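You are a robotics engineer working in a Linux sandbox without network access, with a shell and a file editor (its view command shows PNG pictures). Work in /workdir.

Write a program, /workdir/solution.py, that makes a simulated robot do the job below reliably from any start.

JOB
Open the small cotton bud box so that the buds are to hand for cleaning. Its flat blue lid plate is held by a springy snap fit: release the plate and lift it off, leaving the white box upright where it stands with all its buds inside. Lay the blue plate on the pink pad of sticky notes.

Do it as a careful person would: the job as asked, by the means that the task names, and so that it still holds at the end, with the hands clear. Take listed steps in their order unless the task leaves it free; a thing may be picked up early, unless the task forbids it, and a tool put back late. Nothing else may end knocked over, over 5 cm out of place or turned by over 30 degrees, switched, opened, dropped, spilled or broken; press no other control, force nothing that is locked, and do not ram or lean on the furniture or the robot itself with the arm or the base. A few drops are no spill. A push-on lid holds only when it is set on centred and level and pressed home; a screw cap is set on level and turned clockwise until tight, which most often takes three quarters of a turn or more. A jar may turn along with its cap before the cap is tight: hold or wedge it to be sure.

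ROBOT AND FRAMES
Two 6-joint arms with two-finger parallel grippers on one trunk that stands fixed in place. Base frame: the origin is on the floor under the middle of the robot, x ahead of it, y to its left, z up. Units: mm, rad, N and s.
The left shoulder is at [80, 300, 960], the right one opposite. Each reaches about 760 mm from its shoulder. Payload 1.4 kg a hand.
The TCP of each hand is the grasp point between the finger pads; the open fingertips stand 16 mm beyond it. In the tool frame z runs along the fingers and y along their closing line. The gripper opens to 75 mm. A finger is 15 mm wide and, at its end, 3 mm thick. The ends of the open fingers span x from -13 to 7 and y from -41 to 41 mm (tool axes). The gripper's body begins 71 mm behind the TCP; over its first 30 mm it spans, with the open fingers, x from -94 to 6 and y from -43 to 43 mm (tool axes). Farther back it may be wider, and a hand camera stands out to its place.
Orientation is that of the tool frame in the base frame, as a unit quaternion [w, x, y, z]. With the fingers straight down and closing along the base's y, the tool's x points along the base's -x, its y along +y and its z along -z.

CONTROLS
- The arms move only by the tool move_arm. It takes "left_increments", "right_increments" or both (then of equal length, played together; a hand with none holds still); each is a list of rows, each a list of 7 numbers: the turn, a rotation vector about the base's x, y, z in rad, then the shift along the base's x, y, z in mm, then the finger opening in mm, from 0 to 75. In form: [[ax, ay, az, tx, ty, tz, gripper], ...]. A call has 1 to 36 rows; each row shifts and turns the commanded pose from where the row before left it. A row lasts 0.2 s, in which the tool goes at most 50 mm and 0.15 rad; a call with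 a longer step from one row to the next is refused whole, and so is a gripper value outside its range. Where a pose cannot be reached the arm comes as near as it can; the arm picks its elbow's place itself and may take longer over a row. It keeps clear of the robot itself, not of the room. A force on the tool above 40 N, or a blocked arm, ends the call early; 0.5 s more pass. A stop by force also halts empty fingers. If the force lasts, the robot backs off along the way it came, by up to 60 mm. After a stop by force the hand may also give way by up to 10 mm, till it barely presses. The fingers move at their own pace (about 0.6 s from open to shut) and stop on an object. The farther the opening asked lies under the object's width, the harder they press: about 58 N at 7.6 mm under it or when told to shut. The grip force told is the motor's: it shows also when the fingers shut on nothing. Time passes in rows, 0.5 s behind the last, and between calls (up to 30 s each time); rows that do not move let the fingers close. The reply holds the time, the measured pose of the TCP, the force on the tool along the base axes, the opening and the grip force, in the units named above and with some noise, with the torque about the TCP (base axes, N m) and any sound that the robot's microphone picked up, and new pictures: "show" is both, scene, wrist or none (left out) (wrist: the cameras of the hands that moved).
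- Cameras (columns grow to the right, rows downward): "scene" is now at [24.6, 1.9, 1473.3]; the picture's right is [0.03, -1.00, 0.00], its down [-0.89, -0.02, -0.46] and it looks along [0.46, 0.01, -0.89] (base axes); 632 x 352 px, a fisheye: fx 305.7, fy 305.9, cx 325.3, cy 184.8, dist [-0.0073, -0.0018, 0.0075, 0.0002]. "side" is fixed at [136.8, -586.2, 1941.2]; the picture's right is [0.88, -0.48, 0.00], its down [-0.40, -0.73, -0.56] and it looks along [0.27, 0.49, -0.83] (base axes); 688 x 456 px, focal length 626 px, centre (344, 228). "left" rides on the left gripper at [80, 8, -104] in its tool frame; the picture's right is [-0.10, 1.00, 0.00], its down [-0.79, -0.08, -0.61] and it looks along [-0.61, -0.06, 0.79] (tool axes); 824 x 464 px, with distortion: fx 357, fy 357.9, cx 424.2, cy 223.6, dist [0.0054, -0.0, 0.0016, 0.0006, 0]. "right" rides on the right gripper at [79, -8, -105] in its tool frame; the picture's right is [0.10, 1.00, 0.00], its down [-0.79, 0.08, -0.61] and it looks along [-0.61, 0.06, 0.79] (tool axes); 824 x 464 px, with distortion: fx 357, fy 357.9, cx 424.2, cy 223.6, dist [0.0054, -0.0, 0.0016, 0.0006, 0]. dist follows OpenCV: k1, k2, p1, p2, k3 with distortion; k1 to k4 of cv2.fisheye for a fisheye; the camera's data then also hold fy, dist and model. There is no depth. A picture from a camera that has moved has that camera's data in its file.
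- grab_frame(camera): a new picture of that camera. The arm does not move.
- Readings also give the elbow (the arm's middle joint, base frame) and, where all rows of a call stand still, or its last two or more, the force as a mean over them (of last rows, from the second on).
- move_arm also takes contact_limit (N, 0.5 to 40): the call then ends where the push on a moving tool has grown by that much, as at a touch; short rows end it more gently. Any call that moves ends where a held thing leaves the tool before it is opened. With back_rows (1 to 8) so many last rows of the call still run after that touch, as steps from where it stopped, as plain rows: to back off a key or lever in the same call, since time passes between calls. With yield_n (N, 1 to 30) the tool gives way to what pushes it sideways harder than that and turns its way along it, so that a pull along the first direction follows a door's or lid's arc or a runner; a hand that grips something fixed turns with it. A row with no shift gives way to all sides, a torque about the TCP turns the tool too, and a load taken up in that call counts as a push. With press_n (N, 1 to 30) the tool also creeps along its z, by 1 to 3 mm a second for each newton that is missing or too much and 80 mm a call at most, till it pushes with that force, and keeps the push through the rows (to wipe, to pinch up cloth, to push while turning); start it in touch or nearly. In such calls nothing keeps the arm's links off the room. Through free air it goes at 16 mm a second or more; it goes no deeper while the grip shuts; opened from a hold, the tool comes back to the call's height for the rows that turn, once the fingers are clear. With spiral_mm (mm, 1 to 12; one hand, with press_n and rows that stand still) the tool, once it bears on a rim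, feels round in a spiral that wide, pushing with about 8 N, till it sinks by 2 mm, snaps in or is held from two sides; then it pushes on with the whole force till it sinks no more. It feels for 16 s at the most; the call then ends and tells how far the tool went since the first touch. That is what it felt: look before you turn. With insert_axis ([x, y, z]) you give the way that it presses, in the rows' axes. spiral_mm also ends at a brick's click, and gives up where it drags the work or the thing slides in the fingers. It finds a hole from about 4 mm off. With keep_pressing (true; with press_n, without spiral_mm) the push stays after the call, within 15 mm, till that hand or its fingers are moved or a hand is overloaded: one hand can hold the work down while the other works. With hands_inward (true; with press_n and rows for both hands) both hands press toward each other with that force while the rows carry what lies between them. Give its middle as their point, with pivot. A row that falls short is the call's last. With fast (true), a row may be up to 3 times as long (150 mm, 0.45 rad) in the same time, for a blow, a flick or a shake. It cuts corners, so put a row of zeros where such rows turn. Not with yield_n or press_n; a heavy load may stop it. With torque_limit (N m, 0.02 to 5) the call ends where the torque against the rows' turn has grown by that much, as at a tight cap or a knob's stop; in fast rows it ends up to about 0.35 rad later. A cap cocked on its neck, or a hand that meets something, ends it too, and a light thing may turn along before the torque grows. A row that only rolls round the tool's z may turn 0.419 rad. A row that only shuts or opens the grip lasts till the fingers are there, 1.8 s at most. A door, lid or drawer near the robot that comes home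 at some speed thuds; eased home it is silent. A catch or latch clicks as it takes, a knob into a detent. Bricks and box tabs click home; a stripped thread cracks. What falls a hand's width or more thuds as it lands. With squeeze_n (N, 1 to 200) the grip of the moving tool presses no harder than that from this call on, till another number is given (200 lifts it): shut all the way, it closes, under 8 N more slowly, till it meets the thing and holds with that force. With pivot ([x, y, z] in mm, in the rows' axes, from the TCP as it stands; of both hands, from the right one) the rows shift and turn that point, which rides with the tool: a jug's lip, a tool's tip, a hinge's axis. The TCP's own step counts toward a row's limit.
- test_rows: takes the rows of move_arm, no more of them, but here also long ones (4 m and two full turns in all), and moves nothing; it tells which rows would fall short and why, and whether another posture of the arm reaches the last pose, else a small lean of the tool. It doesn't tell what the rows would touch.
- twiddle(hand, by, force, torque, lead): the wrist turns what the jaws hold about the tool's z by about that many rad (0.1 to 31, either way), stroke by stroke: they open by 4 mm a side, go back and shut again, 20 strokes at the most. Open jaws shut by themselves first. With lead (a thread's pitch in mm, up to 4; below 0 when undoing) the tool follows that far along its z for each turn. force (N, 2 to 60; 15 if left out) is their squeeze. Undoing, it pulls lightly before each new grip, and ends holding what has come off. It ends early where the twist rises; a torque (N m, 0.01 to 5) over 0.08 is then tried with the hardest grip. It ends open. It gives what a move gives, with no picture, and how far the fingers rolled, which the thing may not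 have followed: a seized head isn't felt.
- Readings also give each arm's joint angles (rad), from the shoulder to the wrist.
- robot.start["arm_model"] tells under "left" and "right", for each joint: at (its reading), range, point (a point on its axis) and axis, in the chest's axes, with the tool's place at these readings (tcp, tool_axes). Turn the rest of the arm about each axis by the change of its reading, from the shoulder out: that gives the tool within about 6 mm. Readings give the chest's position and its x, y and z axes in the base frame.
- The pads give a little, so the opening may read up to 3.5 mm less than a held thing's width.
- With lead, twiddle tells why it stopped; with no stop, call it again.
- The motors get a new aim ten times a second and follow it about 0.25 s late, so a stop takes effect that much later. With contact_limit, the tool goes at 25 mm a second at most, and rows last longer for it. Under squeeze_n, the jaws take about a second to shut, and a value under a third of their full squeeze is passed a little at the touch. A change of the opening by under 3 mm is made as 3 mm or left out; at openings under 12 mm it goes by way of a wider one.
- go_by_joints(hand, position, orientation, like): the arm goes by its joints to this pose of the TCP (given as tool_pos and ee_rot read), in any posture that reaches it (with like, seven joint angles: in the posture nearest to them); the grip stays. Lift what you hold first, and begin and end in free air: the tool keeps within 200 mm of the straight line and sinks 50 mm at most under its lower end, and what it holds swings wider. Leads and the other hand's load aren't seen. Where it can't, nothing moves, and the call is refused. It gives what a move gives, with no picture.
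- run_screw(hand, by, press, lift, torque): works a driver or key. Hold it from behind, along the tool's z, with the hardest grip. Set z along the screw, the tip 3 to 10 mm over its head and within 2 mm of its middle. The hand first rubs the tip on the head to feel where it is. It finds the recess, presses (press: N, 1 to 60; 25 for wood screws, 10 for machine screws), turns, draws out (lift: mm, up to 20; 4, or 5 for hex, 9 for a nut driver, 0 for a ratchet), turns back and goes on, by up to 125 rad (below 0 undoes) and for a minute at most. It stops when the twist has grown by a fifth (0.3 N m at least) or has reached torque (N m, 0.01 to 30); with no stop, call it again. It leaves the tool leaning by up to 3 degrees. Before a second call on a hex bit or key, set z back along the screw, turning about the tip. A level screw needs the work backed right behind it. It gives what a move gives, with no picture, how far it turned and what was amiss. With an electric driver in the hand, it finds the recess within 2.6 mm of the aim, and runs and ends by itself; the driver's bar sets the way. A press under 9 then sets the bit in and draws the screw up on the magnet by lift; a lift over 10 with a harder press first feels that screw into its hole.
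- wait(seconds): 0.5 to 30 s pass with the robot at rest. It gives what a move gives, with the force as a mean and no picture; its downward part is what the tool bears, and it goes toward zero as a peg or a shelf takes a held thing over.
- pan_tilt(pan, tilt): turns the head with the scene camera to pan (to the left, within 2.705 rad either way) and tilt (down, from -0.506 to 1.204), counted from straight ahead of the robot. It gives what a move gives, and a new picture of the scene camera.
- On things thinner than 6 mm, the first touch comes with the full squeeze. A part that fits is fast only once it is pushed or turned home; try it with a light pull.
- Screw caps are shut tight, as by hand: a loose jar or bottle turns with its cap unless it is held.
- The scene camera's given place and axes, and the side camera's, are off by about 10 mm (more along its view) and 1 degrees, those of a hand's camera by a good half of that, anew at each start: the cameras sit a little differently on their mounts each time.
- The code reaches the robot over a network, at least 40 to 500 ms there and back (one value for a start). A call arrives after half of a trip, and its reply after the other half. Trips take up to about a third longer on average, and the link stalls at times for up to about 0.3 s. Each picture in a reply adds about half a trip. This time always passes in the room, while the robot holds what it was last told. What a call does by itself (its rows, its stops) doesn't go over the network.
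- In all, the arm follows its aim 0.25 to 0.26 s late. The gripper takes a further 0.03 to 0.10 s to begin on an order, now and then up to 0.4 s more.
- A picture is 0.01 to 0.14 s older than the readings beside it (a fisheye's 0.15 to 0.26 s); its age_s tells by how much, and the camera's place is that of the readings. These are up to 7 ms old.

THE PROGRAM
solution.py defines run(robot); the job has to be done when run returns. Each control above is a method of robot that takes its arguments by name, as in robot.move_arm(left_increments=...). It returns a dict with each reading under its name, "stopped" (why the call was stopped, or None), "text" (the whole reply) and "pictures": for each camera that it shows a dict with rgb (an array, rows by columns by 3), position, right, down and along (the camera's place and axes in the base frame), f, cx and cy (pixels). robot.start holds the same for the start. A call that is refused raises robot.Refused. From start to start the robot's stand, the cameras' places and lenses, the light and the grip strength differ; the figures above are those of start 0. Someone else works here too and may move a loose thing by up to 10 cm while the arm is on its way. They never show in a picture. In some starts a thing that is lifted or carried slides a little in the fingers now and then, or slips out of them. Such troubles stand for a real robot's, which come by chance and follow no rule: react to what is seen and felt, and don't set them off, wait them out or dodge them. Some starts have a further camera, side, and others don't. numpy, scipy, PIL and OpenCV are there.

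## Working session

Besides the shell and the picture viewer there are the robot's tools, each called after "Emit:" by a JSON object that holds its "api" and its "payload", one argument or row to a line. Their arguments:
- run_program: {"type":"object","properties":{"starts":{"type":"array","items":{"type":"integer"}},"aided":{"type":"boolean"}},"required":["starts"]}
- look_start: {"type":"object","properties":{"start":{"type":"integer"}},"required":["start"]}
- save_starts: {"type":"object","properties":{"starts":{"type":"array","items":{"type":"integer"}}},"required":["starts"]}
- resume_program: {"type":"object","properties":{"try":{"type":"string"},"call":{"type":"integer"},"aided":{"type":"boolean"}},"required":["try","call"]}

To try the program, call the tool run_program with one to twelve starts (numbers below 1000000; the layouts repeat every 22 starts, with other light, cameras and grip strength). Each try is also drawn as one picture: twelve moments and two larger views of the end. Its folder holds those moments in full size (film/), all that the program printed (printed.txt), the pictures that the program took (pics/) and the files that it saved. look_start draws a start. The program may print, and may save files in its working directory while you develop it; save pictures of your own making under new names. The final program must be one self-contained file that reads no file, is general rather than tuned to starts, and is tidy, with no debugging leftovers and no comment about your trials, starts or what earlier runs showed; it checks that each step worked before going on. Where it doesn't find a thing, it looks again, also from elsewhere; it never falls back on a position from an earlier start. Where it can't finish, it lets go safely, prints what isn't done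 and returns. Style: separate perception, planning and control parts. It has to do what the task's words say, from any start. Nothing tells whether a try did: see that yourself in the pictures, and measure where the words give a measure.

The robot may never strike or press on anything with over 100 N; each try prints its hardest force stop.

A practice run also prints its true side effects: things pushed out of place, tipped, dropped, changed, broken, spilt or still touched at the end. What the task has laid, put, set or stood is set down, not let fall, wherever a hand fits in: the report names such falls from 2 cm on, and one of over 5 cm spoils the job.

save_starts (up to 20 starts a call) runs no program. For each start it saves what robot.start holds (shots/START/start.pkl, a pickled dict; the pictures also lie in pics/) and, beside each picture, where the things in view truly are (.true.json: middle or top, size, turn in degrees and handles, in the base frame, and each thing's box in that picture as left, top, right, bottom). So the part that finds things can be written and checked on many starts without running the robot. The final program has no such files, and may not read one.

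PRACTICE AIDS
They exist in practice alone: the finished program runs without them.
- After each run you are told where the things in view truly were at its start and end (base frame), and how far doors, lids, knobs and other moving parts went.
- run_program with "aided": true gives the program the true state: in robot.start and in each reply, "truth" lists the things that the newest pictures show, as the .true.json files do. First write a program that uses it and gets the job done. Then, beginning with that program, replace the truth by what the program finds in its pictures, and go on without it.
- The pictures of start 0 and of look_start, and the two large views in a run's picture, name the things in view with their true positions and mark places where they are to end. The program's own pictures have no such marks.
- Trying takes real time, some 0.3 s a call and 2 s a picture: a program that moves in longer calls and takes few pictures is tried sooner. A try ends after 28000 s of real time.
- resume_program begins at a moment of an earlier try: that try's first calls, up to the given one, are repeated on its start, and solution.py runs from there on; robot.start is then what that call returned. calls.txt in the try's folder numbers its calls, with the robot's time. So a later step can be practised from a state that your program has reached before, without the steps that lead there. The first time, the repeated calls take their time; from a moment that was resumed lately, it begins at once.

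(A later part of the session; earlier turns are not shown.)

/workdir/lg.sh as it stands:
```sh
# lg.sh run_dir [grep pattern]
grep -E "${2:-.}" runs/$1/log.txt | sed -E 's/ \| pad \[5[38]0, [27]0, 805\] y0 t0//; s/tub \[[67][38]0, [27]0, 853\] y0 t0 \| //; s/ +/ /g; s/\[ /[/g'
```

```bash
cd /workdir && sh lg.sh 055_start59 | grep -v '    move' | cut -c1-260 | sed -n '25,120p'; cat runs/055_start59/printed.txt | tail -5 | cut -c1-400
```

```text
 edge #26 t32 moved [1.3 -1.7 1. ] roll 1.0 tip [-72.7 1.6 2.2] [8.7 -0.2 -1. ]
 move #27 t34 want [-74. -0. -10.] [9. 0. 0.] got [-74.3 0.5 -8.9] [9.3 0.3 -0.3] lag [[-4, -15, -4, -7, -6, -3], [3, 12, 5, 4, 7, 2]]
 move #28 t36 want [-51. -0. -21.] [9. 0. 0.] got [-53.3 0.5 -23.1] [9.2 0.1 0. ] lag [[-4, -15, -4, -7, -6, -3], [3, 12, 5, 4, 7, 2]]
 edge #29 t36 moved [0.4 0. 0.3] roll 0.7 tip [-53.8 0.6 -23.4] [9.2 0.2 0.3]
 move #30 t38 want [-71.7 -0.5 -7.9] [9. -0. 0.] got [-71. 0.3 -7.1] [9. -0. 0.1] lag [[-4, -15, -4, -7, -6, -3], [3, 12, 5, 4, 7, 2]]
 move #31 t40 want [-48.7 -0.5 -18.9] [9. -0. 0.] got [-50. -0.8 -20. ] [9. 0.1 0.1] lag [[-4, -15, -4, -7, -6, -3], [3, 12, 5, 4, 7, 2]]
 edge #32 t40 moved [-0.3 0. -0.1] roll 0.7 tip [-49.7 -0.8 -19.9] [9. 0.1 0. ]
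 slide [7.2 -0. -4.6] -> [647.8 21.3 906.8]
 edge #34 t42 moved [0.3 0.1 0.1] roll 0.6 tip [-42.9 -1.1 -23.1] [8.7 -0. 0.1]
 grip left 58.0 -> 65.5 g14.7 #35 t44 tip [648.3 21.7 906.7] 
 grip left 55.0 -> 65.2 g54.3 #36 t46 tip [648.3 21.7 906.7] 
== grip_walls #36 t46 
 bear right tip [686.4 -9.8 917.4] cmd [-3. 4.8 3.3] [0.2 -0.3 0.7] 
 bear left tip [646.3 17.5 904.5] cmd [-24.9 0.1 -63.4] [6.5 9.2 -3.1] 
 bear right tip [685.7 -9.1 917.2] cmd [-6.4 10.6 3.9] [0.3 -0.3 1.6] 
== brace #42 t55 
 grip right 5 -> 5.9 g0.0 #43 t56 tip [685.7 -8.7 922.7] 
 grip right 9 -> 9.9 g0.0 #44 t58 tip [685.8 -8.8 922.7] 
 heard: pop
 grip right 13 -> 13.0 g0.0 #45 t59 tip [685.6 -8.8 923.8] 
 grip right 20 -> 19.8 g0.1 #46 t60 tip [684.8 -7. 928. ] 
 bear right tip [685. -7. 929.] cmd [-4.2 6.5 0.9] [0. 0. 0.9] 
 bear left tip [647.2 19.8 907.8] cmd [-0.9 -1.5 -2. ] [0.3 0.3 -0.4] 
 bear right tip [685.6 -8.2 928.6] cmd [-0.5 1.2 1.6] [0.2 0. 0.2] 
== ease #49 t64 
== pry #49 t64 
 grip left 75.0 -> 75.1 g0.0 #50 t65 tip [647. 20. 906.6] 
 move #51 t67 want [-63.6 -2.4 -19.3] [9.1 0.2 0.9] got [-62.6 -1.4 -20.4] [9.3 0.3 1.2] lag [[-4, -15, -4, -7, -6, -3], [3, 12, 5, 4, 7, 2]]
 move #52 t69 want [-66. -0.8 26. ] [16. -0. 0.] got [-66.7 0.5 23.5] [16.2 -0.1 0.3] lag [[-3, -14, -10, -7, -4, -3], [3, 12, 5, 7, 7, 5]]
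 edge #53 t69 moved [-0.9 3.8 7.1] roll -6.8 tip [-65.8 -4.7 15.9] [16. 2.1 8. ]
== lower_prop #53 t69 
== release #53 t69 
 move #54 t71 want [-66. 0. 26.] [16. 0. 0.] got [-66.4 -0.4 24.7] [16.1 0. 0.4] lag [[-4, -15, -10, -7, -5, -3], [3, 12, 5, 7, 7, 8]]
 edge #55 t71 moved [-0.7 0.3 -0.5] roll -7.1 tip [-65.8 -0.7 25.2] [16.1 0.1 0.7]
 move #56 t72 want [-61. -0. 22.] [16. -0. -0.] got [-60.9 -0.3 24.7] [15.6 -0.2 -0.6] lag [[-4, -15, -10, -7, -5, -3], [3, 12, 5, 7, 7, 8]]
 move #57 t74 want [-41. -0. 2.] [16. -0. -0.] got [-40.8 -1.1 4.8] [15.7 0.1 -0.3] lag [[-4, -15, -10, -7, -5, -3], [3, 12, 5, 7, 7, 8]]
 edge #58 t74 moved [0.3 0.3 0. ] roll -6.9 tip [-41.1 -1.4 4.8] [15.7 0. -0.5]
 move #59 t76 want [-61.2 1.1 19.2] [16. -0. -0.] got [-60.4 2.1 20.1] [16.2 0.1 -0. ] lag [[-4, -15, -10, -7, -5, -3], [3, 12, 5, 7, 7, 8]]
 move #60 t79 want [-41.2 1.1 -0.8] [16. -0. -0.] got [-40.8 1.9 -0.5] [16.2 0.2 -0.1] lag [[-4, -15, -10, -7, -5, -3], [3, 12, 5, 7, 7, 8]]
 edge #61 t79 moved [-0.8 -0. -0.2] roll -7.0 tip [-40. 1.9 -0.3] [16.2 0.2 0.1]
 move #62 t80 want [-61.4 0.1 20.4] [16. -0. 0.] got [-60.3 -0.2 22.4] [16.1 -0.1 -0.4] lag [[-4, -15, -10, -7, -5, -3], [3, 12, 5, 7, 7, 8]]
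 move #63 t83 want [-41.4 0.1 0.4] [16. -0. 0.] got [-41.7 -0.2 1.1] [16.1 0.4 -0.2] lag [[-4, -15, -10, -7, -5, -3], [3, 12, 5, 7, 7, 8]]
 edge #64 t83 moved [0.2 0.4 0.2] roll -7.2 tip [-41.9 -0.6 0.9] [16.1 0.4 -0.1]
 slide [12.9 -1.5 -10.8] -> [660.5 25. 925.9]
 edge #66 t85 moved [-0.5 0.3 -0.1] roll -7.2 tip [-28. 0. -10.4] [16. 0.4 -0.1]
 bite 10.4
 grip left 58.0 -> 67.7 g8.9 #67 t88 tip [661.7 24.1 926.6] 
 !! move: the left arm was stopped (stopped in row 10 (left hand): the held thing left the tool; the commanded pose is now the measured one)
 !! take_from_box: the left arm was stopped (stopped in row 10 (left hand): the held thing left the tool; the commanded pose is now the measured one)
 !! move: the right arm was stopped (stopped in row 1 (left hand): the held thing left the tool; the commanded pose is now the measured one)
 !! withdraw: the right arm was stopped (stopped in row 1 (left hand): the held thing left the tool; the commanded pose is now the measured one)
== withdraw #72 t99 
 grip left 75.0 -> 75.1 g0.1 #73 t100 tip [660.7 23.3 950. ] 
 move #74 t102 want [-66.1 -5.6 32.5] [16.4 -0.1 -0.1] got [-65. -5.6 33.1] [16.2 -0.3 -0.5] lag [[-4, -15, -10, -7, -5, -3], [3, 12, 5, 7, 7, 8]]
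 move #75 t104 want [-86.1 -7.1 42.8] [16.4 -0.1 -0.1] got [-86.3 -6.4 43.9] [16.3 -0.5 -0.5] lag [[-4, -15, -10, -7, -5, -3], [3, 12, 5, 7, 7, 8]]
 move #76 t106 want [-116.9 181.2 158.7] [16. -7.3 7.4] got [-118.7 180.9 159.2] [15.9 -7.5 7.4] lag [[-4, -15, -10, -7, -5, -3], [3, 12, 5, 7, 7, 8]]
== withdraw #76 t106 
 spot blue plate [664. 24.8 957.3] [0. 0. 3.]
 grip left 75.0 -> 75.1 g0.0 #80 t110 tip [572.3 226.9 1071.9] 
 move #81 t113 want [-204.1 -25.7 98.6] [41.1 10.1 9.6] got [-204.5 -24.6 97.6] [41.3 10.2 9.5] lag [[-4, -15, -14, -7, -5, -3], [4, 14, 5, 9, 8, 7]]
 locate blue plate #82 t113 [685.2 23.7 928.3] [-1.9 0.5 0.5] moved [21.1 -2.2 -29. ] tip [-202.3 -9.1 105.9]
 move #83 t115 want [-115.4 -1.8 54. ] [32.5 1.2 2.2] got [-116.1 -2. 55.3] [32.7 1. 2.1] lag [[-4, -15, -14, -12, -2, -4], [4, 15, 7, 9, 8, 7]]
 locate blue plate #84 t115 [688.5 25.9 930. ] [-2.6 0.1 0.5] moved [3.3 2.1 1.7] tip [-119.1 -4.7 54.2]
 move #85 t117 want [-66. -0. 26.] [16. 0. 0.] got [-66.3 -0. 25.2] [16. -0.1 0. ] lag [[-4, -15, -14, -9, -2, -3], [4, 15, 4, 9, 9, 7]]
 edge #86 t117 moved [0.5 -0. 0.5] roll -2.0 tip [-66.8 0.2 24.7] [16. -0.3 -0.6]
 move #87 t119 want [-61. 0. 22.] [16. -0. -0.] got [-61.1 0.9 19.7] [16.4 0.2 0.1] lag [[-4, -15, -14, -9, -2, -3], [4, 15, 4, 9, 9, 7]]
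 move #88 t121 want [-41. 0. 2.] [16. -0. -0.] got [-41.4 0.5 3. ] [15.9 -0.1 0. ] lag [[-4, -15, -14, -9, -2, -3], [4, 15, 4, 9, 9, 7]]
 edge #89 t121 moved [0.4 -0.1 0.6] roll -2.1 tip [-41.8 0.6 2.3] [15.9 -0.1 0.1]
 slide [12.8 -0.3 -12.4] -> [660.5 25.7 920.9]
 edge #91 t124 moved [-0.4 -1.5 0.3] roll -2.1 tip [-28.6 2. -10.6] [15.9 -0.1 0.1]
 bite 10.5
 grip left 58.0 -> 67.3 g16.1 #92 t126 tip [662.6 24.6 924.8] 
 move #93 t128 want [-26.5 -0.1 17.3] [15.3 -0.2 -0.3] got [-27.6 -0.1 16.7] [15.3 -0.3 -0.2] lag [[-4, -15, -14, -9, -2, -3], [4, 15, 4, 9, 9, 7]]
 edge #94 t128 moved [2.5 1. 1.9] roll -0.5 tip [-29. -0.4 -8.6] [15.3 -0.7 -2. ]
 bite 7.5
 underside True 0.83 1.25
 grip left 58.0 -> 67.0 g43.0 #95 t130 tip [661.4 24.6 948.7] 
 move #96 t131 want [-30.4 -1.1 4.6] [12.9 0.2 0.5] got [-31.7 -0.6 4.7] [13. 0.3 0.3] lag [[-4, -15, -14, -9, -2, -3], [4, 15, 4, 9, 9, 7]]
== withdraw #96 t131 
 move #97 t134 want [-160.4 -0.1 4.4] [12.9 0.2 0.5] got [-160.3 -0.4 7.2] [12.7 0. 0.1] lag [[-4, -15, -14, -9, -2, -3], [4, 15, 4, 9, 9, 7]]
== take_from_box #97 t134 
 move #98 t136 want [-212.8 -1.1 -88.5] [49.9 0.2 0.7] got [-213.1 -0.8 -87. ] [49.7 0.6 0.9] lag [[-5, -15, -14, -9, -6, -3], [4, 17, 4, 7, 9, 5]]
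 locate pink pad #99 t136 [533.9 23.7 806.5] [0. 0.4 -0.8] moved [-23.6 1.7 17.7] tip [-57.1 -2.3 63.3]
 -> [534.3 23.7 806.9] skew left [0.6 -1.8 -0. ]
 move #100 t138 want [-80.1 0. 79.8] [49.6 -0. -0. ] got [-81.4 -1.1 82.2] [49.6 -0.7 -0.6] lag [[-5, -11, -14, -9, -3, -3], [4, 17, 3, 6, 9, 5]]
 locate pink pad #101 t138 [532.2 21.1 807.8] [-0.1 0.1 -1. ] moved [-2.2 -2.6 0.9] tip [-79.3 1.1 81.3]
 -> [532.3 21.2 807.9] skew left [0.6 -1.9 -0. ]
== find_pad #101 t138 
 move #102 t140 want [-16.8 0. 66.9] [41.9 0.1 0.1] got [-16.8 0.4 66.4] [42.1 0.1 0.3] lag [[-4, -11, -12, -11, -3, -2], [4, 16, 3, 6, 9, 5]]
 padfront True 0.30 0.30 0.30 0.31 0.31 0.31 0.31 0.31 0.31 0.31
 move #104 t142 want [-16.8 0. 41.9] [41.9 0.1 0.1] got [-17.7 -0.5 42.1] [41.8 -0.2 -0.2] lag [[-4, -11, -12, -11, -3, -2], [4, 16, 3, 6, 9, 5]]
 grip left 58.0 -> 67.5 g8.8 #105 t143 tip [514.4 21.8 848.7] 
 move #106 t144 want [-24.5 0.1 28.8] [41.9 0.1 0.1] got [-24.3 1.1 28.7] [41.5 0.3 0.1] lag [[-4, -11, -12, -11, -3, -2], [4, 16, 3, 6, 9, 5]]
 move #107 t147 want [-29.3 0.1 14.3] [41.9 0.1 0.1] got [-25.1 -1.9 20.5] [40.7 -0.1 -0.9] lag [[-4, -11, -12, -11, -3, -2], [4, 16, 3, 6, 9, 5]]
 move #108 t149 want [-30.8 0.1 -0.9] [41.9 0.1 0.1] got [-27.5 -2.2 4.8] [40.7 -0.3 -0.9] lag [[-4, -11, -12, -11, -3, -2], [4, 16, 3, 6, 9, 5]]
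 grip left 75.0 -> 75.1 g0.1 #109 t150 tip [504.2 20. 810.6] 
Setback: the left arm was stopped (stopped in row 10 (left hand): the held thing left the tool; the commanded pose is now the measured one).
Setback: the right arm was stopped (stopped in row 1 (left hand): the held thing left the tool; the commanded pose is now the measured one).
Done: the box is open and its plate lies on the pad.
```

```bash
cd /workdir && sh lg.sh 055_start61 | grep -v '    move' | cut -c1-260 | sed -n '25,90p'; cat runs/055_start61/printed.txt | tail -5 | cut -c1-400
```

```text
 edge #26 t41 moved [-9. 1.6 2.8] roll -0.1 tip [-62.1 -0.5 -4.7] [9.4 0.1 0.6]
 move #27 t43 want [-74. -0. -10.] [9. 0. -0.] got [-72. 3.9 -13.8] [9.4 0.4 0.5] lag [[-5, -13, -17, -3, -9, -2], [-1, 17, 1, 16, 6, 2]]
 move #28 t46 want [-51. -0. -21.] [9. 0. -0.] got [-50.1 -1.4 -22.4] [9.2 -0.4 0.2] lag [[-5, -13, -17, -3, -9, -2], [-1, 17, 1, 16, 6, 2]]
 edge #29 t46 moved [0.7 -1.1 0.9] roll 0.1 tip [-50.8 -0.3 -23.2] [9.2 -0.4 0. ]
 slide [8.3 0.2 -1.3] -> [630.8 16.8 930.9]
 edge #31 t48 moved [-0.4 -0.5 0.1] roll 0.2 tip [-40.9 1.6 -23.4] [9.1 -0.1 -0.2]
 grip left 58.0 -> 65.8 g14.1 #32 t51 tip [631.1 15.4 930.6] 
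 heard: pop
 grip left 55.0 -> 65.3 g53.2 #33 t53 tip [631.2 15.4 930.6] 
== grip_walls #33 t53 
 bear right tip [684.5 -11.9 919.9] cmd [-4.4 5.8 0.7] [0.2 -0. 0.8] 
 bear left tip [629.5 10.8 928. ] cmd [-18.8 0.5 -62.5] [7.5 9. -2.7] 
 bear right tip [683.8 -11.1 919. ] cmd [-8.1 11.5 2. ] [0.2 -0.3 1.8] 
== brace #39 t64 
 grip right 5 -> 6.0 g0.2 #40 t65 tip [684. -11.1 923.4] 
 grip right 16 -> 16.1 g0.1 #41 t66 tip [682.9 -9.3 926.5] 
 bear right tip [683.3 -9.4 926.2] cmd [-4.5 7.3 2.4] [0.2 -0.2 1. ] 
 bear left tip [631.4 14.3 932. ] cmd [0.2 -2.4 -2.7] [-0. 0.4 -0.4] 
 bear right tip [684.9 -10.5 926.8] cmd [-1.4 1.8 1.2] [0. -0.3 0.1] 
== ease #44 t72 
== pry #44 t72 
 grip left 75.0 -> 74.9 g0.0 #45 t73 tip [631.6 14.9 931.7] 
 move #46 t75 want [-60.2 -0.3 -18.5] [9.2 -0.3 0.5] got [-57.8 1.3 -19.5] [9.4 -0.3 0.7] lag [[-5, -13, -17, -3, -9, -2], [-1, 17, 1, 16, 6, 2]]
 move #47 t77 want [-66. 0.2 26. ] [16. 0. 0.] got [-63.3 0.2 27. ] [15.7 -0.2 0.1] lag [[-5, -17, -12, -3, -6, -2], [-1, 17, 1, 19, 6, 7]]
 edge #48 t77 moved [3.9 1.9 3.6] roll -4.5 tip [-67.2 -3.8 23.2] [15.7 1.2 4.9]
== lower_prop #48 t77 
== release #48 t77 
 move #49 t80 want [-66. 0. 26.] [16. 0. -0.] got [-64.2 -0.7 28.4] [15.6 0. -0.4] lag [[-4, -18, -12, 0, -7, -2], [-1, 17, 5, 19, 6, 6]]
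 edge #50 t80 moved [1.3 3.1 -0.1] roll -4.5 tip [-65.5 -3.7 28.5] [15.6 0. -0.4]
 move #51 t82 want [-61. -0. 22.] [16. 0. 0.] got [-60. 0.7 19.1] [16.1 -0.1 0.2] lag [[-4, -18, -12, 0, -7, -2], [-1, 17, 5, 19, 6, 6]]
 move #52 t84 want [-41. -0. 2.] [16. 0. 0.] got [-40.5 -0.1 -0.9] [16.3 -0.2 0.1] lag [[-4, -18, -12, 0, -7, -2], [-1, 17, 5, 19, 6, 6]]
 edge #53 t84 moved [-0.1 -1.4 -0.7] roll -4.3 tip [-40.4 1.3 -0.2] [16.3 -0.3 -0.2]
 move #54 t87 want [-61.5 0.1 24.9] [16. 0. 0.] got [-60.7 1. 26.6] [16.3 -0.1 -0.1] lag [[-4, -18, -12, 0, -7, -2], [-1, 17, 5, 19, 6, 6]]
 move #55 t89 want [-41.5 0.1 4.9] [16. 0. 0.] got [-41.2 0.9 2.7] [16.4 -0. -0. ] lag [[-4, -18, -12, 0, -7, -2], [-1, 17, 5, 19, 6, 6]]
 edge #56 t89 moved [0.5 1.7 -0.1] roll -4.4 tip [-41.7 -0.8 2.8] [16.4 0. 0.1]
 slide [12.7 -0.7 -12.8] -> [648.3 18.3 945.5]
 edge #58 t93 moved [0. -1.2 0.4] roll -4.5 tip [-28.9 -0.6 -11.7] [16.3 0. 0.2]
 bite 11.6
 grip left 58.0 -> 67.4 g16.1 #59 t96 tip [649.5 17.9 947.7] 
 move #60 t99 want [-27.7 -3. 14.4] [16.1 -0.2 0.2] got [-28. -0.9 12.9] [16.6 -0.1 0.5] lag [[-4, -18, -12, 0, -7, -2], [-1, 17, 5, 19, 6, 6]]
 edge #61 t99 moved [0.6 -1.1 0.4] roll -4.7 tip [-28.3 0.1 -10. ] [16.1 -0.1 0.7]
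 bite 9.6
 underside True 0.54 1.26
 grip left 58.0 -> 67.0 g42.5 #62 t101 tip [649.2 19.5 970.5] 
 move #63 t103 want [-29.4 -1.4 7. ] [12.5 1. 4.8] got [-28.5 1.2 5.2] [12.9 1. 5. ] lag [[-4, -18, -12, 0, -7, -2], [-1, 17, 5, 19, 6, 6]]
== withdraw #66 t111 
 move #67 t114 want [-159.4 2. 6.2] [12.5 1. 4.8] got [-158.7 2.1 7.6] [12.8 1. 5.1] lag [[-4, -18, -12, 0, -7, -2], [-1, 17, 5, 19, 6, 6]]
== take_from_box #67 t114 
 move #68 t116 want [-233.8 6.6 -77.3] [49.3 5.7 7.1] got [-234.9 7.9 -79.8] [49.9 6.7 8.2] lag [[-4, -18, -6, 0, -7, -2], [-1, 11, 5, 13, 6, 4]]
 locate pink pad #69 t116 [528.6 3.4 809.7] [-4.4 23. -9.7] moved [5. -14.8 -14.4] tip [-115.9 -9.8 50.6]
 move #70 t119 want [-156.1 -20.1 73.6] [28.6 12.9 1.9] got [-158. -18.1 75. ] [28.5 13. 1.7] lag [[-4, -12, -11, 0, -7, -2], [0, 11, 5, 12, 4, 3]]
 locate pink pad #71 t119 [528.4 2.9 814.4] [-3.9 17.6 -6.1] moved [4.8 -15.3 -9.7] tip [-149.4 -7.5 85.5]
 move #72 t121 want [-115.6 31.3 66.1] [32.5 2.6 6.2] got [-116.2 32.3 66.5] [32.7 2.6 6.1] lag [[-2, -11, -11, -3, -5, -3], [0, 11, 5, 12, 4, 3]]
 locate pink pad #73 t121 [533.4 9.9 822.4] [-0.5 1. -0.9] moved [10. -8.5 -1.7] tip [-93.7 39.7 86. ]
 -> [534.8 10.6 823.6] skew left [1. 3.3 0. ]
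 move #74 t123 want [-79.9 0.1 79.9] [49. 0.6 0.7] got [-80.3 0.2 79.1] [49. 0.2 0.6] lag [[-2, -11, -16, -3, -5, -3], [0, 13, 5, 17, 6, 6]]
 locate pink pad #75 t123 [530.6 3.2 811.1] [-3.8 20.9 -8.4] moved [-4.1 -7.5 -12.6] tip [-103.9 -9.7 58.5]
 move #76 t126 want [-143.8 -16.6 81.2] [30.9 9.6 2.9] got [-144. -17.1 81.6] [30.9 9.6 2.7] lag [[-2, -11, -14, -3, -5, -3], [0, 13, 5, 16, 6, 3]]
 locate pink pad #77 t126 [533.2 4.3 814.4] [-2.9 15.7 -5.3] moved [-1.5 -6.3 -9.2] tip [-138.1 -9.5 90.7]
 move #78 t128 want [-104. 29.8 71.1] [34.7 -0.9 6. ] got [-104.7 29.9 70.1] [34.7 -1.1 6. ] lag [[-3, -9, -14, 0, -4, -2], [0, 13, 1, 16, 6, 3]]
 locate pink pad #79 t128 [534.7 10.9 823.7] [0. -0.2 -0.8] moved [-0.2 0.3 0.1] tip [-80.4 35. 84.5]
 -> [534.3 10.8 823.4] skew left [0.9 3.6 0. ]
== find_pad #79 t128 
 move #80 t131 want [-17. -0. 66.6] [42.2 -0. -0. ] got [-17.4 2. 65.4] [42.4 -0. -0. ] lag [[-3, -9, -20, 2, -4, -2], [2, 15, 1, 16, 8, 4]]
 padfront True 0.34 0.34 0.34 0.34 0.34 0.33 0.33 0.33 0.33 0.33
 move #82 t134 want [-17.1 -0. 41.6] [42.2 -0. -0. ] got [-10.7 -1.2 55. ] [40.3 0.1 -0.8] lag [[-3, -9, -20, 2, -4, -2], [2, 15, 1, 16, 8, 4]]
Setback: the left arm was stopped (stopped in row 6 (left hand): the held thing left the tool; the commanded pose is now the measured one).
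Done: the box is open and its plate lies on the pad.
```

```bash
cd /workdir && sh lg.sh 055_start61 | cut -c1-230 | sed -n '91,170p'; ls runs/055_start61/pics | head -50
```

```text
 grip left 58.0 -> 67.4 g9.2 #83 t135 tip [523.6 9.7 878.7] 
 move #84 t138 want [-24.8 -0. 28.4] [42.2 -0. -0. ] got [-23.8 0.1 30. ] [41.9 -0.1 -0.2] lag [[-3, -9, -20, 2, -4, -2], [2, 15, 1, 16, 8, 4]]
 !! move: the left arm was stopped (stopped in row 6 (left hand): the held thing left the tool; the commanded pose is now the measured one)
 !! lay: the left arm was stopped (stopped in row 6 (left hand): the held thing left the tool; the commanded pose is now the measured one)
== withdraw #85 t140 
 grip left 75.0 -> 74.6 g0.0 #86 t142 tip [505.7 11.8 837. ] 
 move #87 t144 want [-58.6 0.4 48.2] [42.1 0.2 0.1] got [-58.6 1. 47.6] [42.4 0.7 0.7] lag [[-3, -9, -20, 2, -4, -2], [2, 15, 1, 16, 8, 4]]
 move #88 t146 want [-78.4 0.2 107.5] [42.1 0.2 0.1] got [-78.2 0.9 107.9] [42.2 0.4 0.4] lag [[-3, -9, -20, 2, -4, -2], [2, 15, 1, 16, 8, 4]]
 move #89 t150 want [37.2 216.8 247. ] [15.2 -9.2 -0.1] got [38.9 216.7 248.9] [15.3 -9.1 -0.1] lag [[-3, -9, -20, 2, -4, -2], [2, 15, 1, 16, 8, 4]]
== withdraw #89 t150 
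 spot blue plate [530.7 25.9 833.6] [0. 0. -2.6]
== withdraw #92 t153 
 grip left 75.0 -> 74.6 g0.1 #93 t154 tip [575.9 226.8 1073.3] 
 move #94 t158 want [-83.8 17.6 90.2] [50.2 -1.9 -0.1] got [-83.1 17.5 90.3] [50.2 -2.1 -0.2] lag [[-3, -9, -19, 2, -4, -2], [3, 14, 1, 17, 10, 6]]
 locate blue plate #95 t158 [543.5 15.8 828.7] [0.8 -0.4 -2.5] moved [13.3 -9.5 -4.8] tip [-91.9 10.9 85.5]
 move #96 t160 want [-79.4 1.2 80.6] [50.4 -1. -1.3] got [-78.5 0.4 80.4] [50.3 -1.6 -1.6] lag [[-3, -9, -20, 2, -4, -2], [3, 14, 1, 17, 10, 6]]
 locate blue plate #97 t160 [543.4 15.2 828.9] [0.8 -0.5 -2.5] moved [-0.1 -0.6 0.2] tip [-78.4 0.9 80.3]
 move #98 t162 want [-45. -0. 45.] [46. -0. -0.] got [-45.1 0.8 44.7] [46.3 0.6 0.5] lag [[-3, -9, -20, -4, -4, -4], [3, 12, 6, 17, 7, 6]]
 locate blue plate #99 t162 [543.3 17.4 829.3] [1. -0.6 -1.9] moved [-0.1 2.1 0.3] tip [-44.9 -0.8 44.5]
 move #100 t165 want [-35. -0. 38.] [46. 0. 0.] got [-33. -1.7 43. ] [45.6 -0.3 -0.5] lag [[-3, -9, -20, -4, -4, -4], [3, 12, 6, 17, 7, 6]]
 move #101 t168 want [-20. 0. 11.] [46. 0. 0.] got [-18. -2. 15.2] [45.5 -0.3 -0.5] lag [[-3, -9, -20, -4, -4, -4], [3, 12, 6, 17, 7, 6]]
 locate blue plate #102 t168 [543. 16.5 829.2] [1.1 -0.8 -2. ] moved [-0.4 -0.9 -0.1] tip [-17.6 -1. 15.4]
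 move #103 t170 want [-37. 2. 33.8] [46. -0. -0.] got [-39.7 1.9 30.6] [46.7 0. 0.1] lag [[-3, -9, -20, -4, -4, -4], [3, 12, 6, 17, 7, 6]]
 move #104 t173 want [-22. 2. 6.8] [46. -0. -0.] got [-20.1 -0.8 10.5] [45.6 -0.5 -0.6] lag [[-3, -9, -20, -4, -4, -4], [3, 12, 6, 17, 7, 6]]
 locate blue plate #105 t173 [542.9 16.3 829.2] [1.1 -0.8 -1.9] moved [-0. -0.2 0. ] tip [-20. -0.6 10.5]
 slide [10.3 0. -17.4] -> [533.7 15.8 825.7]
 grip left 58.0 -> 67.4 g9.4 #107 t178 tip [535.1 14.8 826.1] 
 grip left 58.0 -> 66.7 g42.0 #108 t180 tip [535.1 14.8 826.1] 
 move #109 t182 want [-7.3 -1. 37. ] [44.9 -0.8 -1.1] got [-7.7 -1.5 36. ] [45.3 -0.9 -0.8] lag [[-3, -9, -20, -4, -4, -4], [3, 12, 6, 17, 7, 6]]
== take_from_desk #109 t182 
 move #110 t184 want [-87.4 -5.8 75.5] [50.8 -0.3 -1.8] got [-90.4 -5. 72.1] [51.3 0.3 -1. ] lag [[-3, -11, -20, -4, -4, -4], [1, 12, 3, 13, 6, 4]]
 locate pink pad #111 t184 [538.3 8.8 826.3] [0.5 -0.4 -6.7] moved [4. -1.9 3. ] tip [-86.3 -5.5 74.2]
 -> [537.7 8.2 825.7] skew left [0.4 4. 0. ]
 move #112 t187 want [-80. 0.1 79.9] [50.4 -0.7 -0.9] got [-80.3 0.8 79.3] [50.5 -0.5 -0.9] lag [[-2, -11, -20, -5, -4, -6], [1, 12, 3, 13, 6, 4]]
 locate pink pad #113 t187 [540.1 11.1 826.2] [0.2 -0.7 -6.4] moved [2. 3.1 0.5] tip [-81.4 -1.6 79.8]
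 -> [539.1 10.8 825.3] skew left [0.3 4.7 0. ]
== find_pad #113 t187 
 move #114 t190 want [-12.5 -0.2 26.9] [46.7 -0.3 -0.4] got [-11.6 -2.5 30.5] [46.4 -0.4 -0.5] lag [[-4, -11, -15, -8, -5, -6], [1, 13, 3, 13, 6, 4]]
 padfront True 0.31 0.31 0.32 0.30 0.11 0.11 0.05 0.03 0.04 0.02
 move #116 t193 want [-12.8 -0.3 1.9] [46.7 -0.3 -0.4] got [-13.2 -0.5 2. ] [46.4 -0.4 -0.5] lag [[-4, -11, -15, -8, -5, -6], [1, 13, 3, 13, 6, 4]]
 grip left 58.0 -> 67.4 g8.9 #117 t194 tip [526.8 12.5 827.1] 
 move #118 t196 want [-13. -0.3 -1.8] [46.7 -0.3 -0.4] got [-11.3 -1.3 0.5] [46.3 -0.3 -0.5] lag [[-4, -11, -15, -8, -5, -6], [1, 13, 3, 13, 6, 4]]
 grip left 75.0 -> 74.9 g0.1 #119 t197 tip [529. 10.9 826.7] 
 move #120 t200 want [-28.7 -1.3 26.9] [46.2 -0.5 -0.7] got [-29.5 0.1 24.3] [46.5 -0.9 -0.7] lag [[-4, -11, -15, -8, -5, -6], [1, 13, 3, 13, 6, 4]]
== lay #120 t200 
 move #121 t202 want [-80. 0. 80.] [50.7 -0.3 -0.4] got [-81.5 -0.8 78.4] [50.9 0.3 0.4] lag [[-4, -14, -15, -8, -5, -6], [-3, 13, 3, 8, 1, 2]]
 locate blue plate #122 t202 [537.1 9. 828.1] [-0.1 0.2 -7.4] moved [-1.7 -2.1 -1.7] tip [-80.1 -0.2 75.3]
 padround True 0.72
== check #123 t202 
== withdraw #123 t202 
 grip left 75.0 -> 74.9 g0.1 #124 t204 tip [458.1 19. 903.9] 
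 move #125 t206 want [-105.7 -1. 114.2] [50.1 1.5 0.7] got [-104.5 -1.2 116.3] [50.4 1. 0.1] lag [[-4, -14, -15, -8, -5, -6], [-3, 13, 3, 8, 1, 2]]
 move #126 t208 want [-125.6 -3.6 137.8] [50.1 1.5 0.7] got [-125.1 -3.7 139.5] [50.2 1. 0.2] lag [[-4, -14, -15, -8, -5, -6], [-3, 13, 3, 8, 1, 2]]
 move #127 t212 want [7.5 220.6 243.3] [14.8 -2.6 0.1] got [9.8 220.7 246.3] [14.5 -2.6 0.3] lag [[-4, -14, -15, -8, -5, -6], [-3, 13, 3, 8, 1, 2]]
== withdraw #127 t212 
000_left.json
000_left.png
000_right.json
000_right.png
000_scene.json
000_scene.png
000_side.json
000_side.png
003_left.json
003_left.png
008_right.json
008_right.png
010_scene.json
010_scene.png
012_scene.json
012_scene.png
013_scene.json
013_scene.png
015_scene.json
015_scene.png
020_right.json
020_right.png
022_right.json
022_right.png
026_left.json
026_left.png
029_left.json
029_left.png
031_left.json
031_left.png
035_left.json
035_left.png
037_left.json
037_left.png
060_left.json
060_left.png
062_left.json
062_left.png
066_left.json
066_left.png
070_left.json
070_left.png
072_left.json
072_left.png
076_left.json
076_left.png
087_left.json
087_left.png
089_left.json
089_left.png
```

View /workdir/runs/055_start61/film.png

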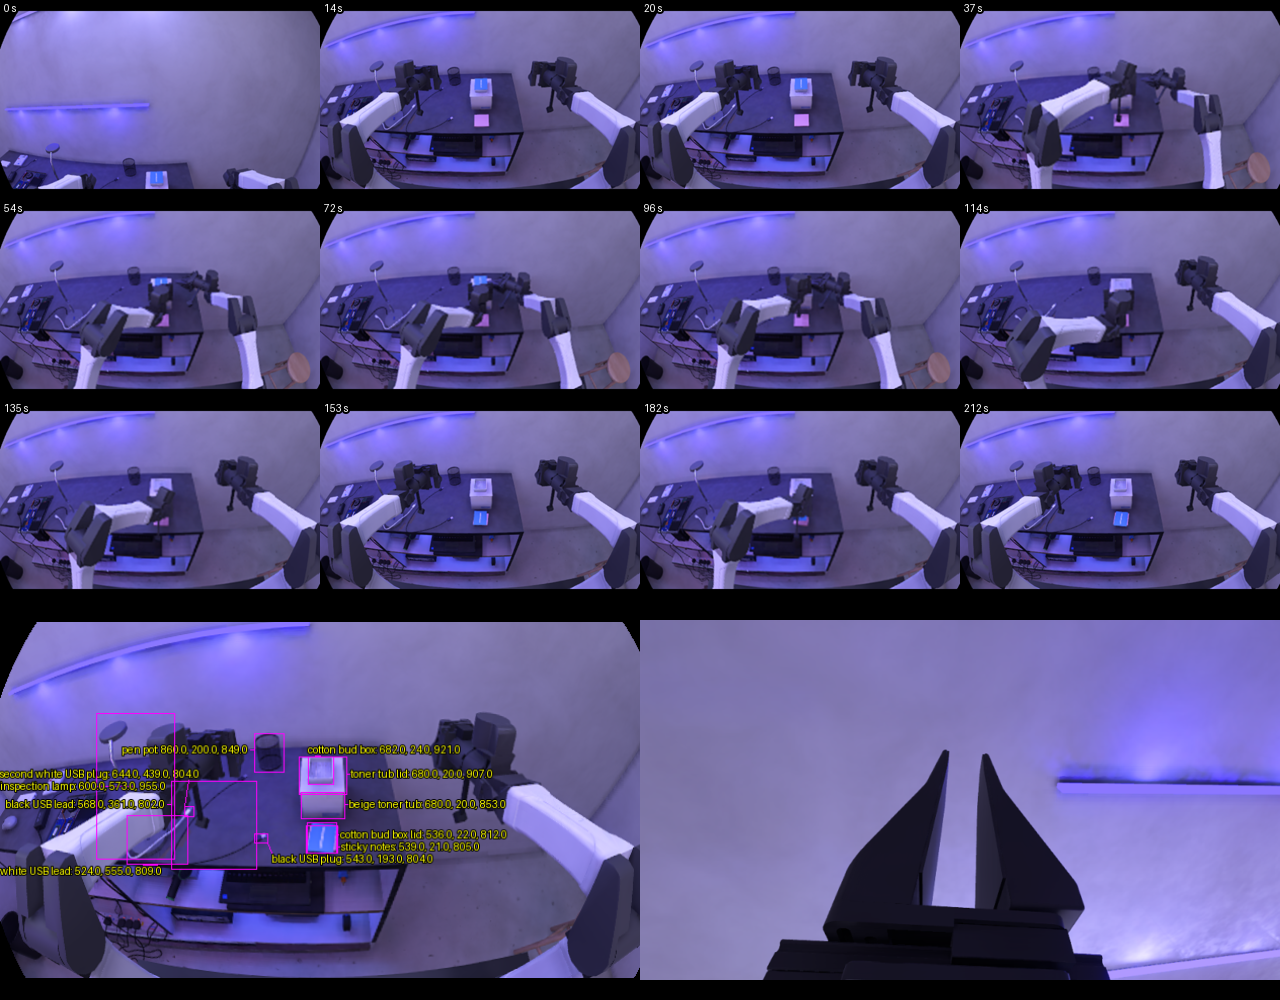

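```bash
cd /workdir && ls runs/055_start61/pics/*.png | tr '\n' ' ' | sed 's#runs/055_start61/pics/##g'; cat mont.py; echo; grep -n "grab_frame" runs/055_start61/calls.txt | cut -c1-120
```

```text
000_left.png 000_right.png 000_scene.png 000_side.png 003_left.png 008_right.png 010_scene.png 012_scene.png 013_scene.png 015_scene.png 020_right.png 022_right.png 026_left.png 029_left.png 031_left.png 035_left.png 037_left.png 060_left.png 062_left.png 066_left.png 070_left.png 072_left.png 076_left.png 087_left.png 089_left.png 092_left.png 094_left.png 096_left.png 099_left.png 101_left.png 112_scene.png 114_scene.png 117_left.png 119_left.png 122_left.png 125_left.png 129_left.png 136_left.png 138_left.png 140_left.png 148_left.png 149_left.png import sys, cv2, numpy as np
# mont.py out cols [flags r=rot180, gN gamma] files...
out=sys.argv[1]; cols=int(sys.argv[2]); fl=sys.argv[3]; fs=sys.argv[4:]
ims=[]
for f in fs:
    i=cv2.imread(f)
    if 'r' in fl and ('left' in f or 'right' in f): i=i[::-1,::-1].copy()
    if 'g' in fl: i=(255*(i/255.)**0.6).astype(np.uint8)
    i=cv2.resize(i,(824,464),interpolation=cv2.INTER_CUBIC) if i.shape[:2]!=(464,824) else i
    cv2.putText(i,f.split('/')[-1],(5,15),0,0.5,(0,255,255),1)
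    ims.append(i)
while len(ims)%cols: ims.append(np.zeros_like(ims[0]))
m=np.vstack([np.hstack(ims[r:r+cols]) for r in range(0,len(ims),cols)])
if 'h' in fl: m=cv2.resize(m,None,fx=0.6,fy=0.6,interpolation=cv2.INTER_AREA)
cv2.imwrite(out,m)

3:3 5.3 s grab_frame
6:6 11.0 s grab_frame
10:10 16.0 s grab_frame
13:13 19.7 s grab_frame
17:17 26.9 s grab_frame
19:19 29.5 s grab_frame
22:22 35.4 s grab_frame
24:24 37.8 s grab_frame
26:26 41.4 s grab_frame
29:29 45.8 s grab_frame
31:31 48.4 s grab_frame
48:48 77.7 s grab_frame
50:50 80.0 s grab_frame
53:53 84.5 s grab_frame
56:56 89.7 s grab_frame
58:58 93.1 s grab_frame
61:61 99.0 s grab_frame
69:69 116.9 s grab_frame
71:71 119.1 s grab_frame
73:73 121.7 s grab_frame
75:75 123.8 s grab_frame
77:77 126.0 s grab_frame
79:79 128.4 s grab_frame
81:81 131.7 s grab_frame
92:92 153.0 s grab_frame
95:95 158.2 s grab_frame
97:97 160.1 s grab_frame
99:99 162.9 s grab_frame
102:102 168.0 s grab_frame
105:105 173.1 s grab_frame
111:111 184.8 s grab_frame
113:113 187.0 s grab_frame
115:115 190.4 s grab_frame
122:122 202.0 s grab_frame
123:123 202.7 s grab_frame
```

```bash
cd /workdir && P=runs/055_start61/pics; python mont.py m0.png 2 rgh $P/076_left.png $P/087_left.png $P/092_left.png $P/094_left.png $P/099_left.png $P/101_left.png
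```

```text
(no output)
```

View /workdir/m0.png

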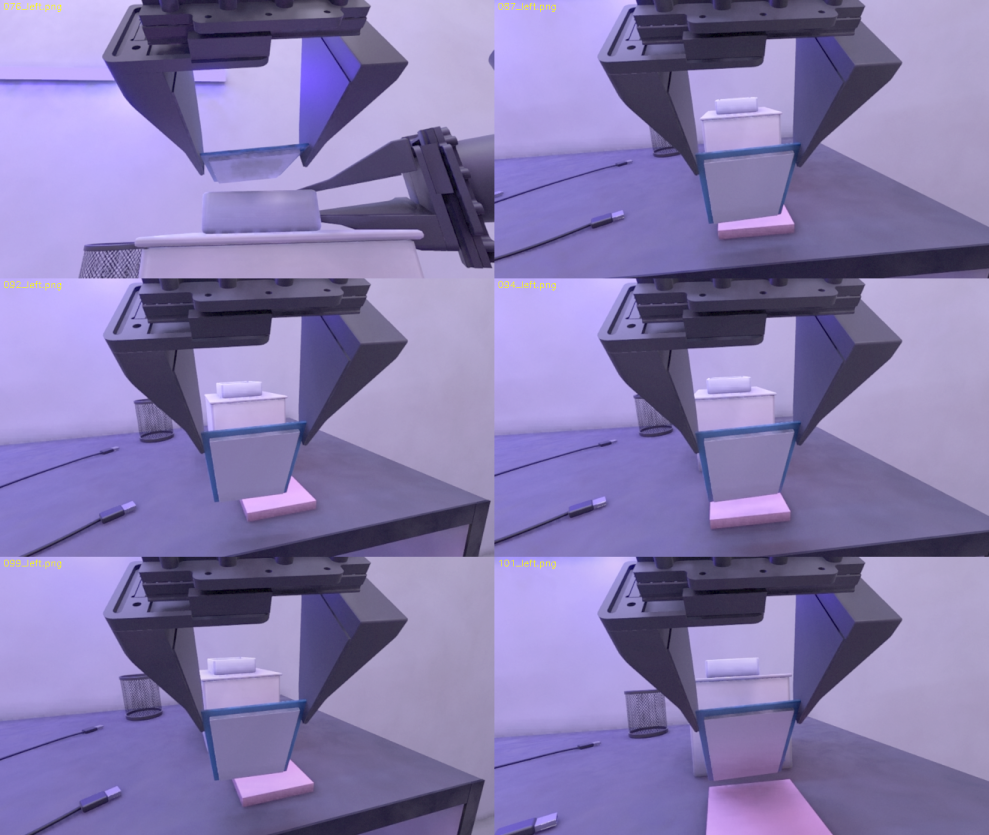

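```bash
cd /workdir && cat src/z_dev.py; cat devlib.py; cat t43.py; ls runs | tr '\n' ' ' | cut -c1-3000 | tail -c 1500
```

```text
# ======== development only
import pickle, functools
np.set_printoptions(precision=1,suppress=True,linewidth=170)
DEV=dict(n=0,level=VERBOSE)
def ypr(T):
    y,p,r=Rotation.from_matrix(T[:3,:3]@LEVEL_TOOL.T).as_euler('ZYX',degrees=True); return np.array([p,y,r])
def rot(T): return np.degrees(turn_between(np.eye(4),T))
def log(*a):
    with open('log.txt','a') as f: print(*a,file=f)
def truth(link):
    if not DEV.get('aided'): return ''
    r=link.robot.grab_frame(camera='side' if DEV['side'] else 'scene'); DEV['n']+=1
    tr=r.get('truth') or []
    if isinstance(tr,dict): tr=tr.get('things',[])
    nm={'cotton bud box':'box','cotton bud box lid':'lid','beige toner tub':'tub','sticky notes':'pad'}
    return ' | '.join(f"{nm[t['name']]} {[int(c) for c in t['centre']]} y{t.get('yaw'):.0f} t{t.get('tilt')}" for t in sorted(tr,key=lambda t:t['name']) if t['name'] in nm)
def wrap(owner,name,after):
    f=getattr(owner,name) if owner is not None else globals()[name]
    def g(*a,**k):
        try: r=f(*a,**k)
        except Setback as e:
            log(f'  !! {name}: {e}'); raise
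        after(r,*a,**k); return r
    if owner is None: globals()[name]=g
    else: setattr(owner,name,g)
def _init(r,job,robot):
    DEV.update(job=job,aided='truth' in robot.start,side='side' in robot.start['pictures'])
wrap(Job,'__init__',_init)
def _call(r,link,name,**k):
    DEV['n']+=1
    for l in r['text'].splitlines():
        if l.startswith('heard'): log('   ',l)
wrap(Link,'call',_call)
def _look(r,arm):
    DEV['hand']=arm.hand; DEV['arm']=arm; DEV.setdefault('looks',dict(left=0,right=0))[arm.hand]+=1
wrap(Arm,'look',_look)
def stamp(): return f"#{DEV['n']} t{DEV['job'].link.reply['time_s']:.0f}"
def _step(name,tr=True):
    def after(r,job,*a,**k): log(f'== {name} {stamp()}',truth(job.link) if tr and DEV['level'] else '')
    wrap(Job,name,after)
for n in 'raise_arms sight_with_prier grip_walls brace ease pry lower_prop release take_from_box take_from_desk lay check withdraw find_pad'.split():
    if hasattr(Job,n): _step(n,n not in('raise_arms','sight_with_prier','withdraw'))
def _loc(r,view,thing,guess,*a):
    DEV.setdefault('views',[]).append((DEV['n'],thing.name,guess,view.pose,DEV['looks'][DEV['hand']],DEV['hand']))
    log(f"  locate {thing.name} {stamp()}",None if r is None else f"{r[:3,3]} {rot(r)} moved {within(guess,r[:3,3])} tip {within(r,DEV['arm'].tip())}")
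    if r is not None: DEV['frame']=r
    pickle.dump(DEV['views'],open('views.pkl','wb'))
wrap(None,'locate',_loc)
wrap(None,'spot',lambda r,view,thing,**k: log(f"  spot {thing.name}",None if r is None else f'{r[:3,3]} {rot(r)}'))
wrap(None,'camera_shift',lambda r,*a: log('  shift',r))
def _fe(r,view,guess,leeway):
    DEV.setdefault('views',[]).append((DEV['n'],'edge',guess,view.pose,DEV['looks'][DEV['hand']],DEV['hand'])); pickle.dump(DEV['views'],open('views.pkl','wb'))
    A=DEV['job'].holder
    if r is None: log(f'  edge {stamp()} None'); return
    DEV['frame']=r
    log(f"  edge {stamp()} moved {within(guess,r[:3,3])} roll {rot(r)[0]:.1f} tip {within(r,A.tip())} {ypr(np.linalg.inv(r)@A.tool())}")
wrap(None,'front_edge',_fe)
def _free(r,view,lid):
    red=np.log(view.rgb[...,0]+12); c=[]
    for s in (-1,1):
        a=np.median(along_lines(view,red,lid,[(x,s*34,-1.5) for x in range(-20,-5)],[(0,y,0) for y in np.arange(-4,4.1,.5)]),axis=1); c.append('%.2f'%np.abs(a[4:]-a[:-4]).max())
    log('  underside',r,*c)
wrap(None,'hangs_free',_free)
wrap(None,'bite',lambda r,*a: log('  bite %.1f'%r))
def _pad(r,view,lid):
    log('  padfront',r,' '.join('%.2f'%np.median(sample(view.pinkness(),view.project(apply(lid,[(-46,y,-d) for y in range(-24,25,3)])))) for d in range(2,22,2)))
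wrap(None,'pad_shows',_pad)
def _round(r,view,lid):
    p,n,_=outline_samples(view,lid,LID.size); log('  padround',r,'%.2f'%np.mean(sample(view.pinkness(),view.project(apply(lid,p))+3*n)>PAD.level))
wrap(None,'pad_round',_round)
def _grip(r,arm,opening,*a,**k):
    job=DEV['job']
    log(f"  grip {arm.hand} {opening} -> {r} g{arm.read('grip_force')} {stamp()} tip {arm.tip()}",truth(arm.link) if DEV['level']>1 else '')
wrap(Arm,'grip',_grip)
def _bear(r,arm,*a):
    log(f"    bear {arm.hand} tip {arm.tip()} cmd {apply(arm.command,FINGERTIP)-arm.tip()} {np.degrees(turn_between(arm.reading(),arm.command))}",truth(arm.link) if DEV['level']>2 else '')
wrap(Arm,'bear',_bear)
wrap(Arm,'slide',lambda r,arm,shift,step: log(f"    slide {shift} -> {arm.tip()}"))
wrap(Arm,'level_by',lambda r,arm,f: log(f"    -> {r[:3,3]} skew {arm.hand} {rot(pose(rotation=arm.skew))}"))
wrap(None,'pry_poses',lambda r,arm,lid: log('  pry angles',ypr(r(0,0,0))))
import numpy as np, cv2, pickle
from scipy.spatial.transform import Rotation as Rot
np.set_printoptions(precision=2,suppress=True,linewidth=160)
def tool(pitch,yaw=0,roll=0):
    R0=np.array([[0,0,1],[0,1,0],[-1,0,0]],float)
    return Rot.from_euler('z',yaw,degrees=True).as_matrix()@Rot.from_euler('y',pitch,degrees=True).as_matrix()@R0@Rot.from_euler('z',roll,degrees=True).as_matrix()
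def q2m(q): return Rot.from_quat([q[1],q[2],q[3],q[0]]).as_matrix()
def ypr(R):
    R0=np.array([[0,0,1],[0,1,0],[-1,0,0]],float)
    y,p,r=Rot.from_matrix(R@R0.T).as_euler('ZYX',degrees=True); return np.array([p,y,r])
class Dev:
    def __init__(s,robot):
        s.r=robot; s.last=robot.start; s.n=0
        s.grip={h:min(75,float(robot.start[h+'_grip_width'])) for h in ('left','right')}
        s.cmd={h:s.pose(h) for h in ('left','right')}
    def pose(s,h): return np.array(s.last[h+'_tool_pos'],float), q2m(s.last[h+'_ee_rot'])
    def rep(s,h,tag=''):
        p,R=s.pose(h); L=s.last
        print(tag,h,'t',L['time_s'],'pos',p,'pyr',ypr(R),'cmd',s.cmd[h][0],'F',L[h+'_wrist_force'],'w',L[h+'_grip_width'],'gf',L[h+'_grip_force'],'stop',L['stopped'], [l for l in L['text'].split('\n') if 'sound' in l.lower() or 'heard' in l.lower()])
    def go(s,h,pos=None,R=None,grip=None,step=30,rstep=0.12,hold=0,**kw):
        p0,R0=s.cmd[h]
        pos=p0 if pos is None else np.array(pos,float); R=R0 if R is None else R
        if grip is not None: s.grip[h]=grip
        w=Rot.from_matrix(R@R0.T).as_rotvec(); d=pos-p0
        n=max(1,int(np.ceil(max(np.linalg.norm(d)/step,np.linalg.norm(w)/rstep))))
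        rows=[[*(w/n),*(d/n),s.grip[h]] for i in range(n)]+[[0]*6+[s.grip[h]]]*hold
        rows=[[float(x) for x in r] for r in rows]
        for i in range(0,len(rows),36):
            s.last=s.r.move_arm(**{h+'_increments':rows[i:i+36]},**kw)
            if s.last['stopped']: break
        s.cmd[h]=(pos,R) if not s.last['stopped'] else s.pose(h)
        s.rep(h); return s.last
    def pic(s,cam,name=None):
        r=s.r.grab_frame(camera=cam); p=r['pictures'][cam]
        if name:
            pickle.dump({'pic':p,'read':{k:v for k,v in s.last.items() if k!='pictures'}},open(name+'.pkl','wb'))
        return p
    def truth(s,names=('cotton bud box','cotton bud box lid','beige toner tub','toner tub lid','sticky notes')):
        r=s.r.grab_frame(camera='side' if 'side' in s.r.start['pictures'] else 'scene')
        for t in r.get('truth',[]) if isinstance(r.get('truth'),list) else r.get('truth',{}).get('things',[]):
            if t['name'] in names: print('      ',t['name'],t['centre'],'yaw',t.get('yaw'),'tilt',t.get('tilt'),t.get('foot_top_z'))
    def settle(s,h,pos,R,n=2,**kw):
        """correct the command until the reading is at pos,R"""
        for i in range(n):
            p,Rm=s.pose(h); cp,cR=s.cmd[h]
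            s.go(h,cp+np.array(pos)-p,R@Rm.T@cR,**kw)
import re,glob,pickle,sys
from PIL import Image
def shots(d,n=3):
    L=open(d+'/log.txt').read().splitlines()
    V=pickle.load(open(d+'/views.pkl','rb'))
    i=next(i for i,l in enumerate(L) if 'underside' in l)
    m=int(re.search(r'#(\d+)',L[i-1]).group(1))
    k=next(v[4] for v in V if v[0]==m)
    ps=sorted(glob.glob(d+'/pics/*_left.png'))
    return ps[k-1],ps[k]
ds=sys.argv[1:]
W,H=620,300
m=Image.new('RGB',(2*W,len(ds)*H))
for r,d in enumerate(ds):
    for c,p in enumerate(shots('runs/'+d)):
        m.paste(Image.open(p).rotate(180).crop((220,190,600,374)).resize((W,H),Image.LANCZOS).point(lambda v:min(255,int(v*1.3))),(c*W,r*H))
m.save('m0.png')
start0 023_start0 024_start0 025_start1 025_start2 025_start3 025_start4 025_start5 025_start6 025_start7 025_start8 026_start0 027_start0 028_start0 028_start1 028_start2 029_start0 029_start1 029_start2 029_start3 029_start4 029_start5 030_start10 030_start3 030_start5 030_start6 030_start7 030_start8 031_start3 032_start3 033_start10 033_start3 033_start5 033_start6 033_start7 033_start8 034_start6 035_start6 036_start6 037_start8 038_start8 039_start6 040_start9 041_start8 041_start9 042_start8 042_start9 043_start11 043_start12 043_start13 043_start14 043_start15 043_start16 044_start11 044_start12 044_start13 044_start15 045_start12 045_start15 045_start16 045_start17 045_start18 045_start19 046_start22 046_start23 046_start24 046_start25 046_start26 046_start27 046_start28 046_start29 046_start30 046_start31 046_start32 046_start33 047_start22 047_start23 047_start24 047_start26 047_start27 048_start24 048_start26 049_start26 050_start34 050_start35 050_start36 050_start37 050_start38 050_start39 050_start40 050_start41 050_start42 050_start43 050_start44 050_start45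 051_start42 052_start42 053_start46 053_start47 053_start48 053_start49 053_start50 053_start51 053_start52 053_start53 053_start54 053_start55 053_start56 053_start57 054_start15 054_start46 054_start47 054_start52 054_start53 054_start55 054_start56 054_start57 055_start55 055_start58 055_start59 055_start60 055_start61 055_start62 055_start63 055_start64 055_start65 055_start66 055_start67 055_start68 
```

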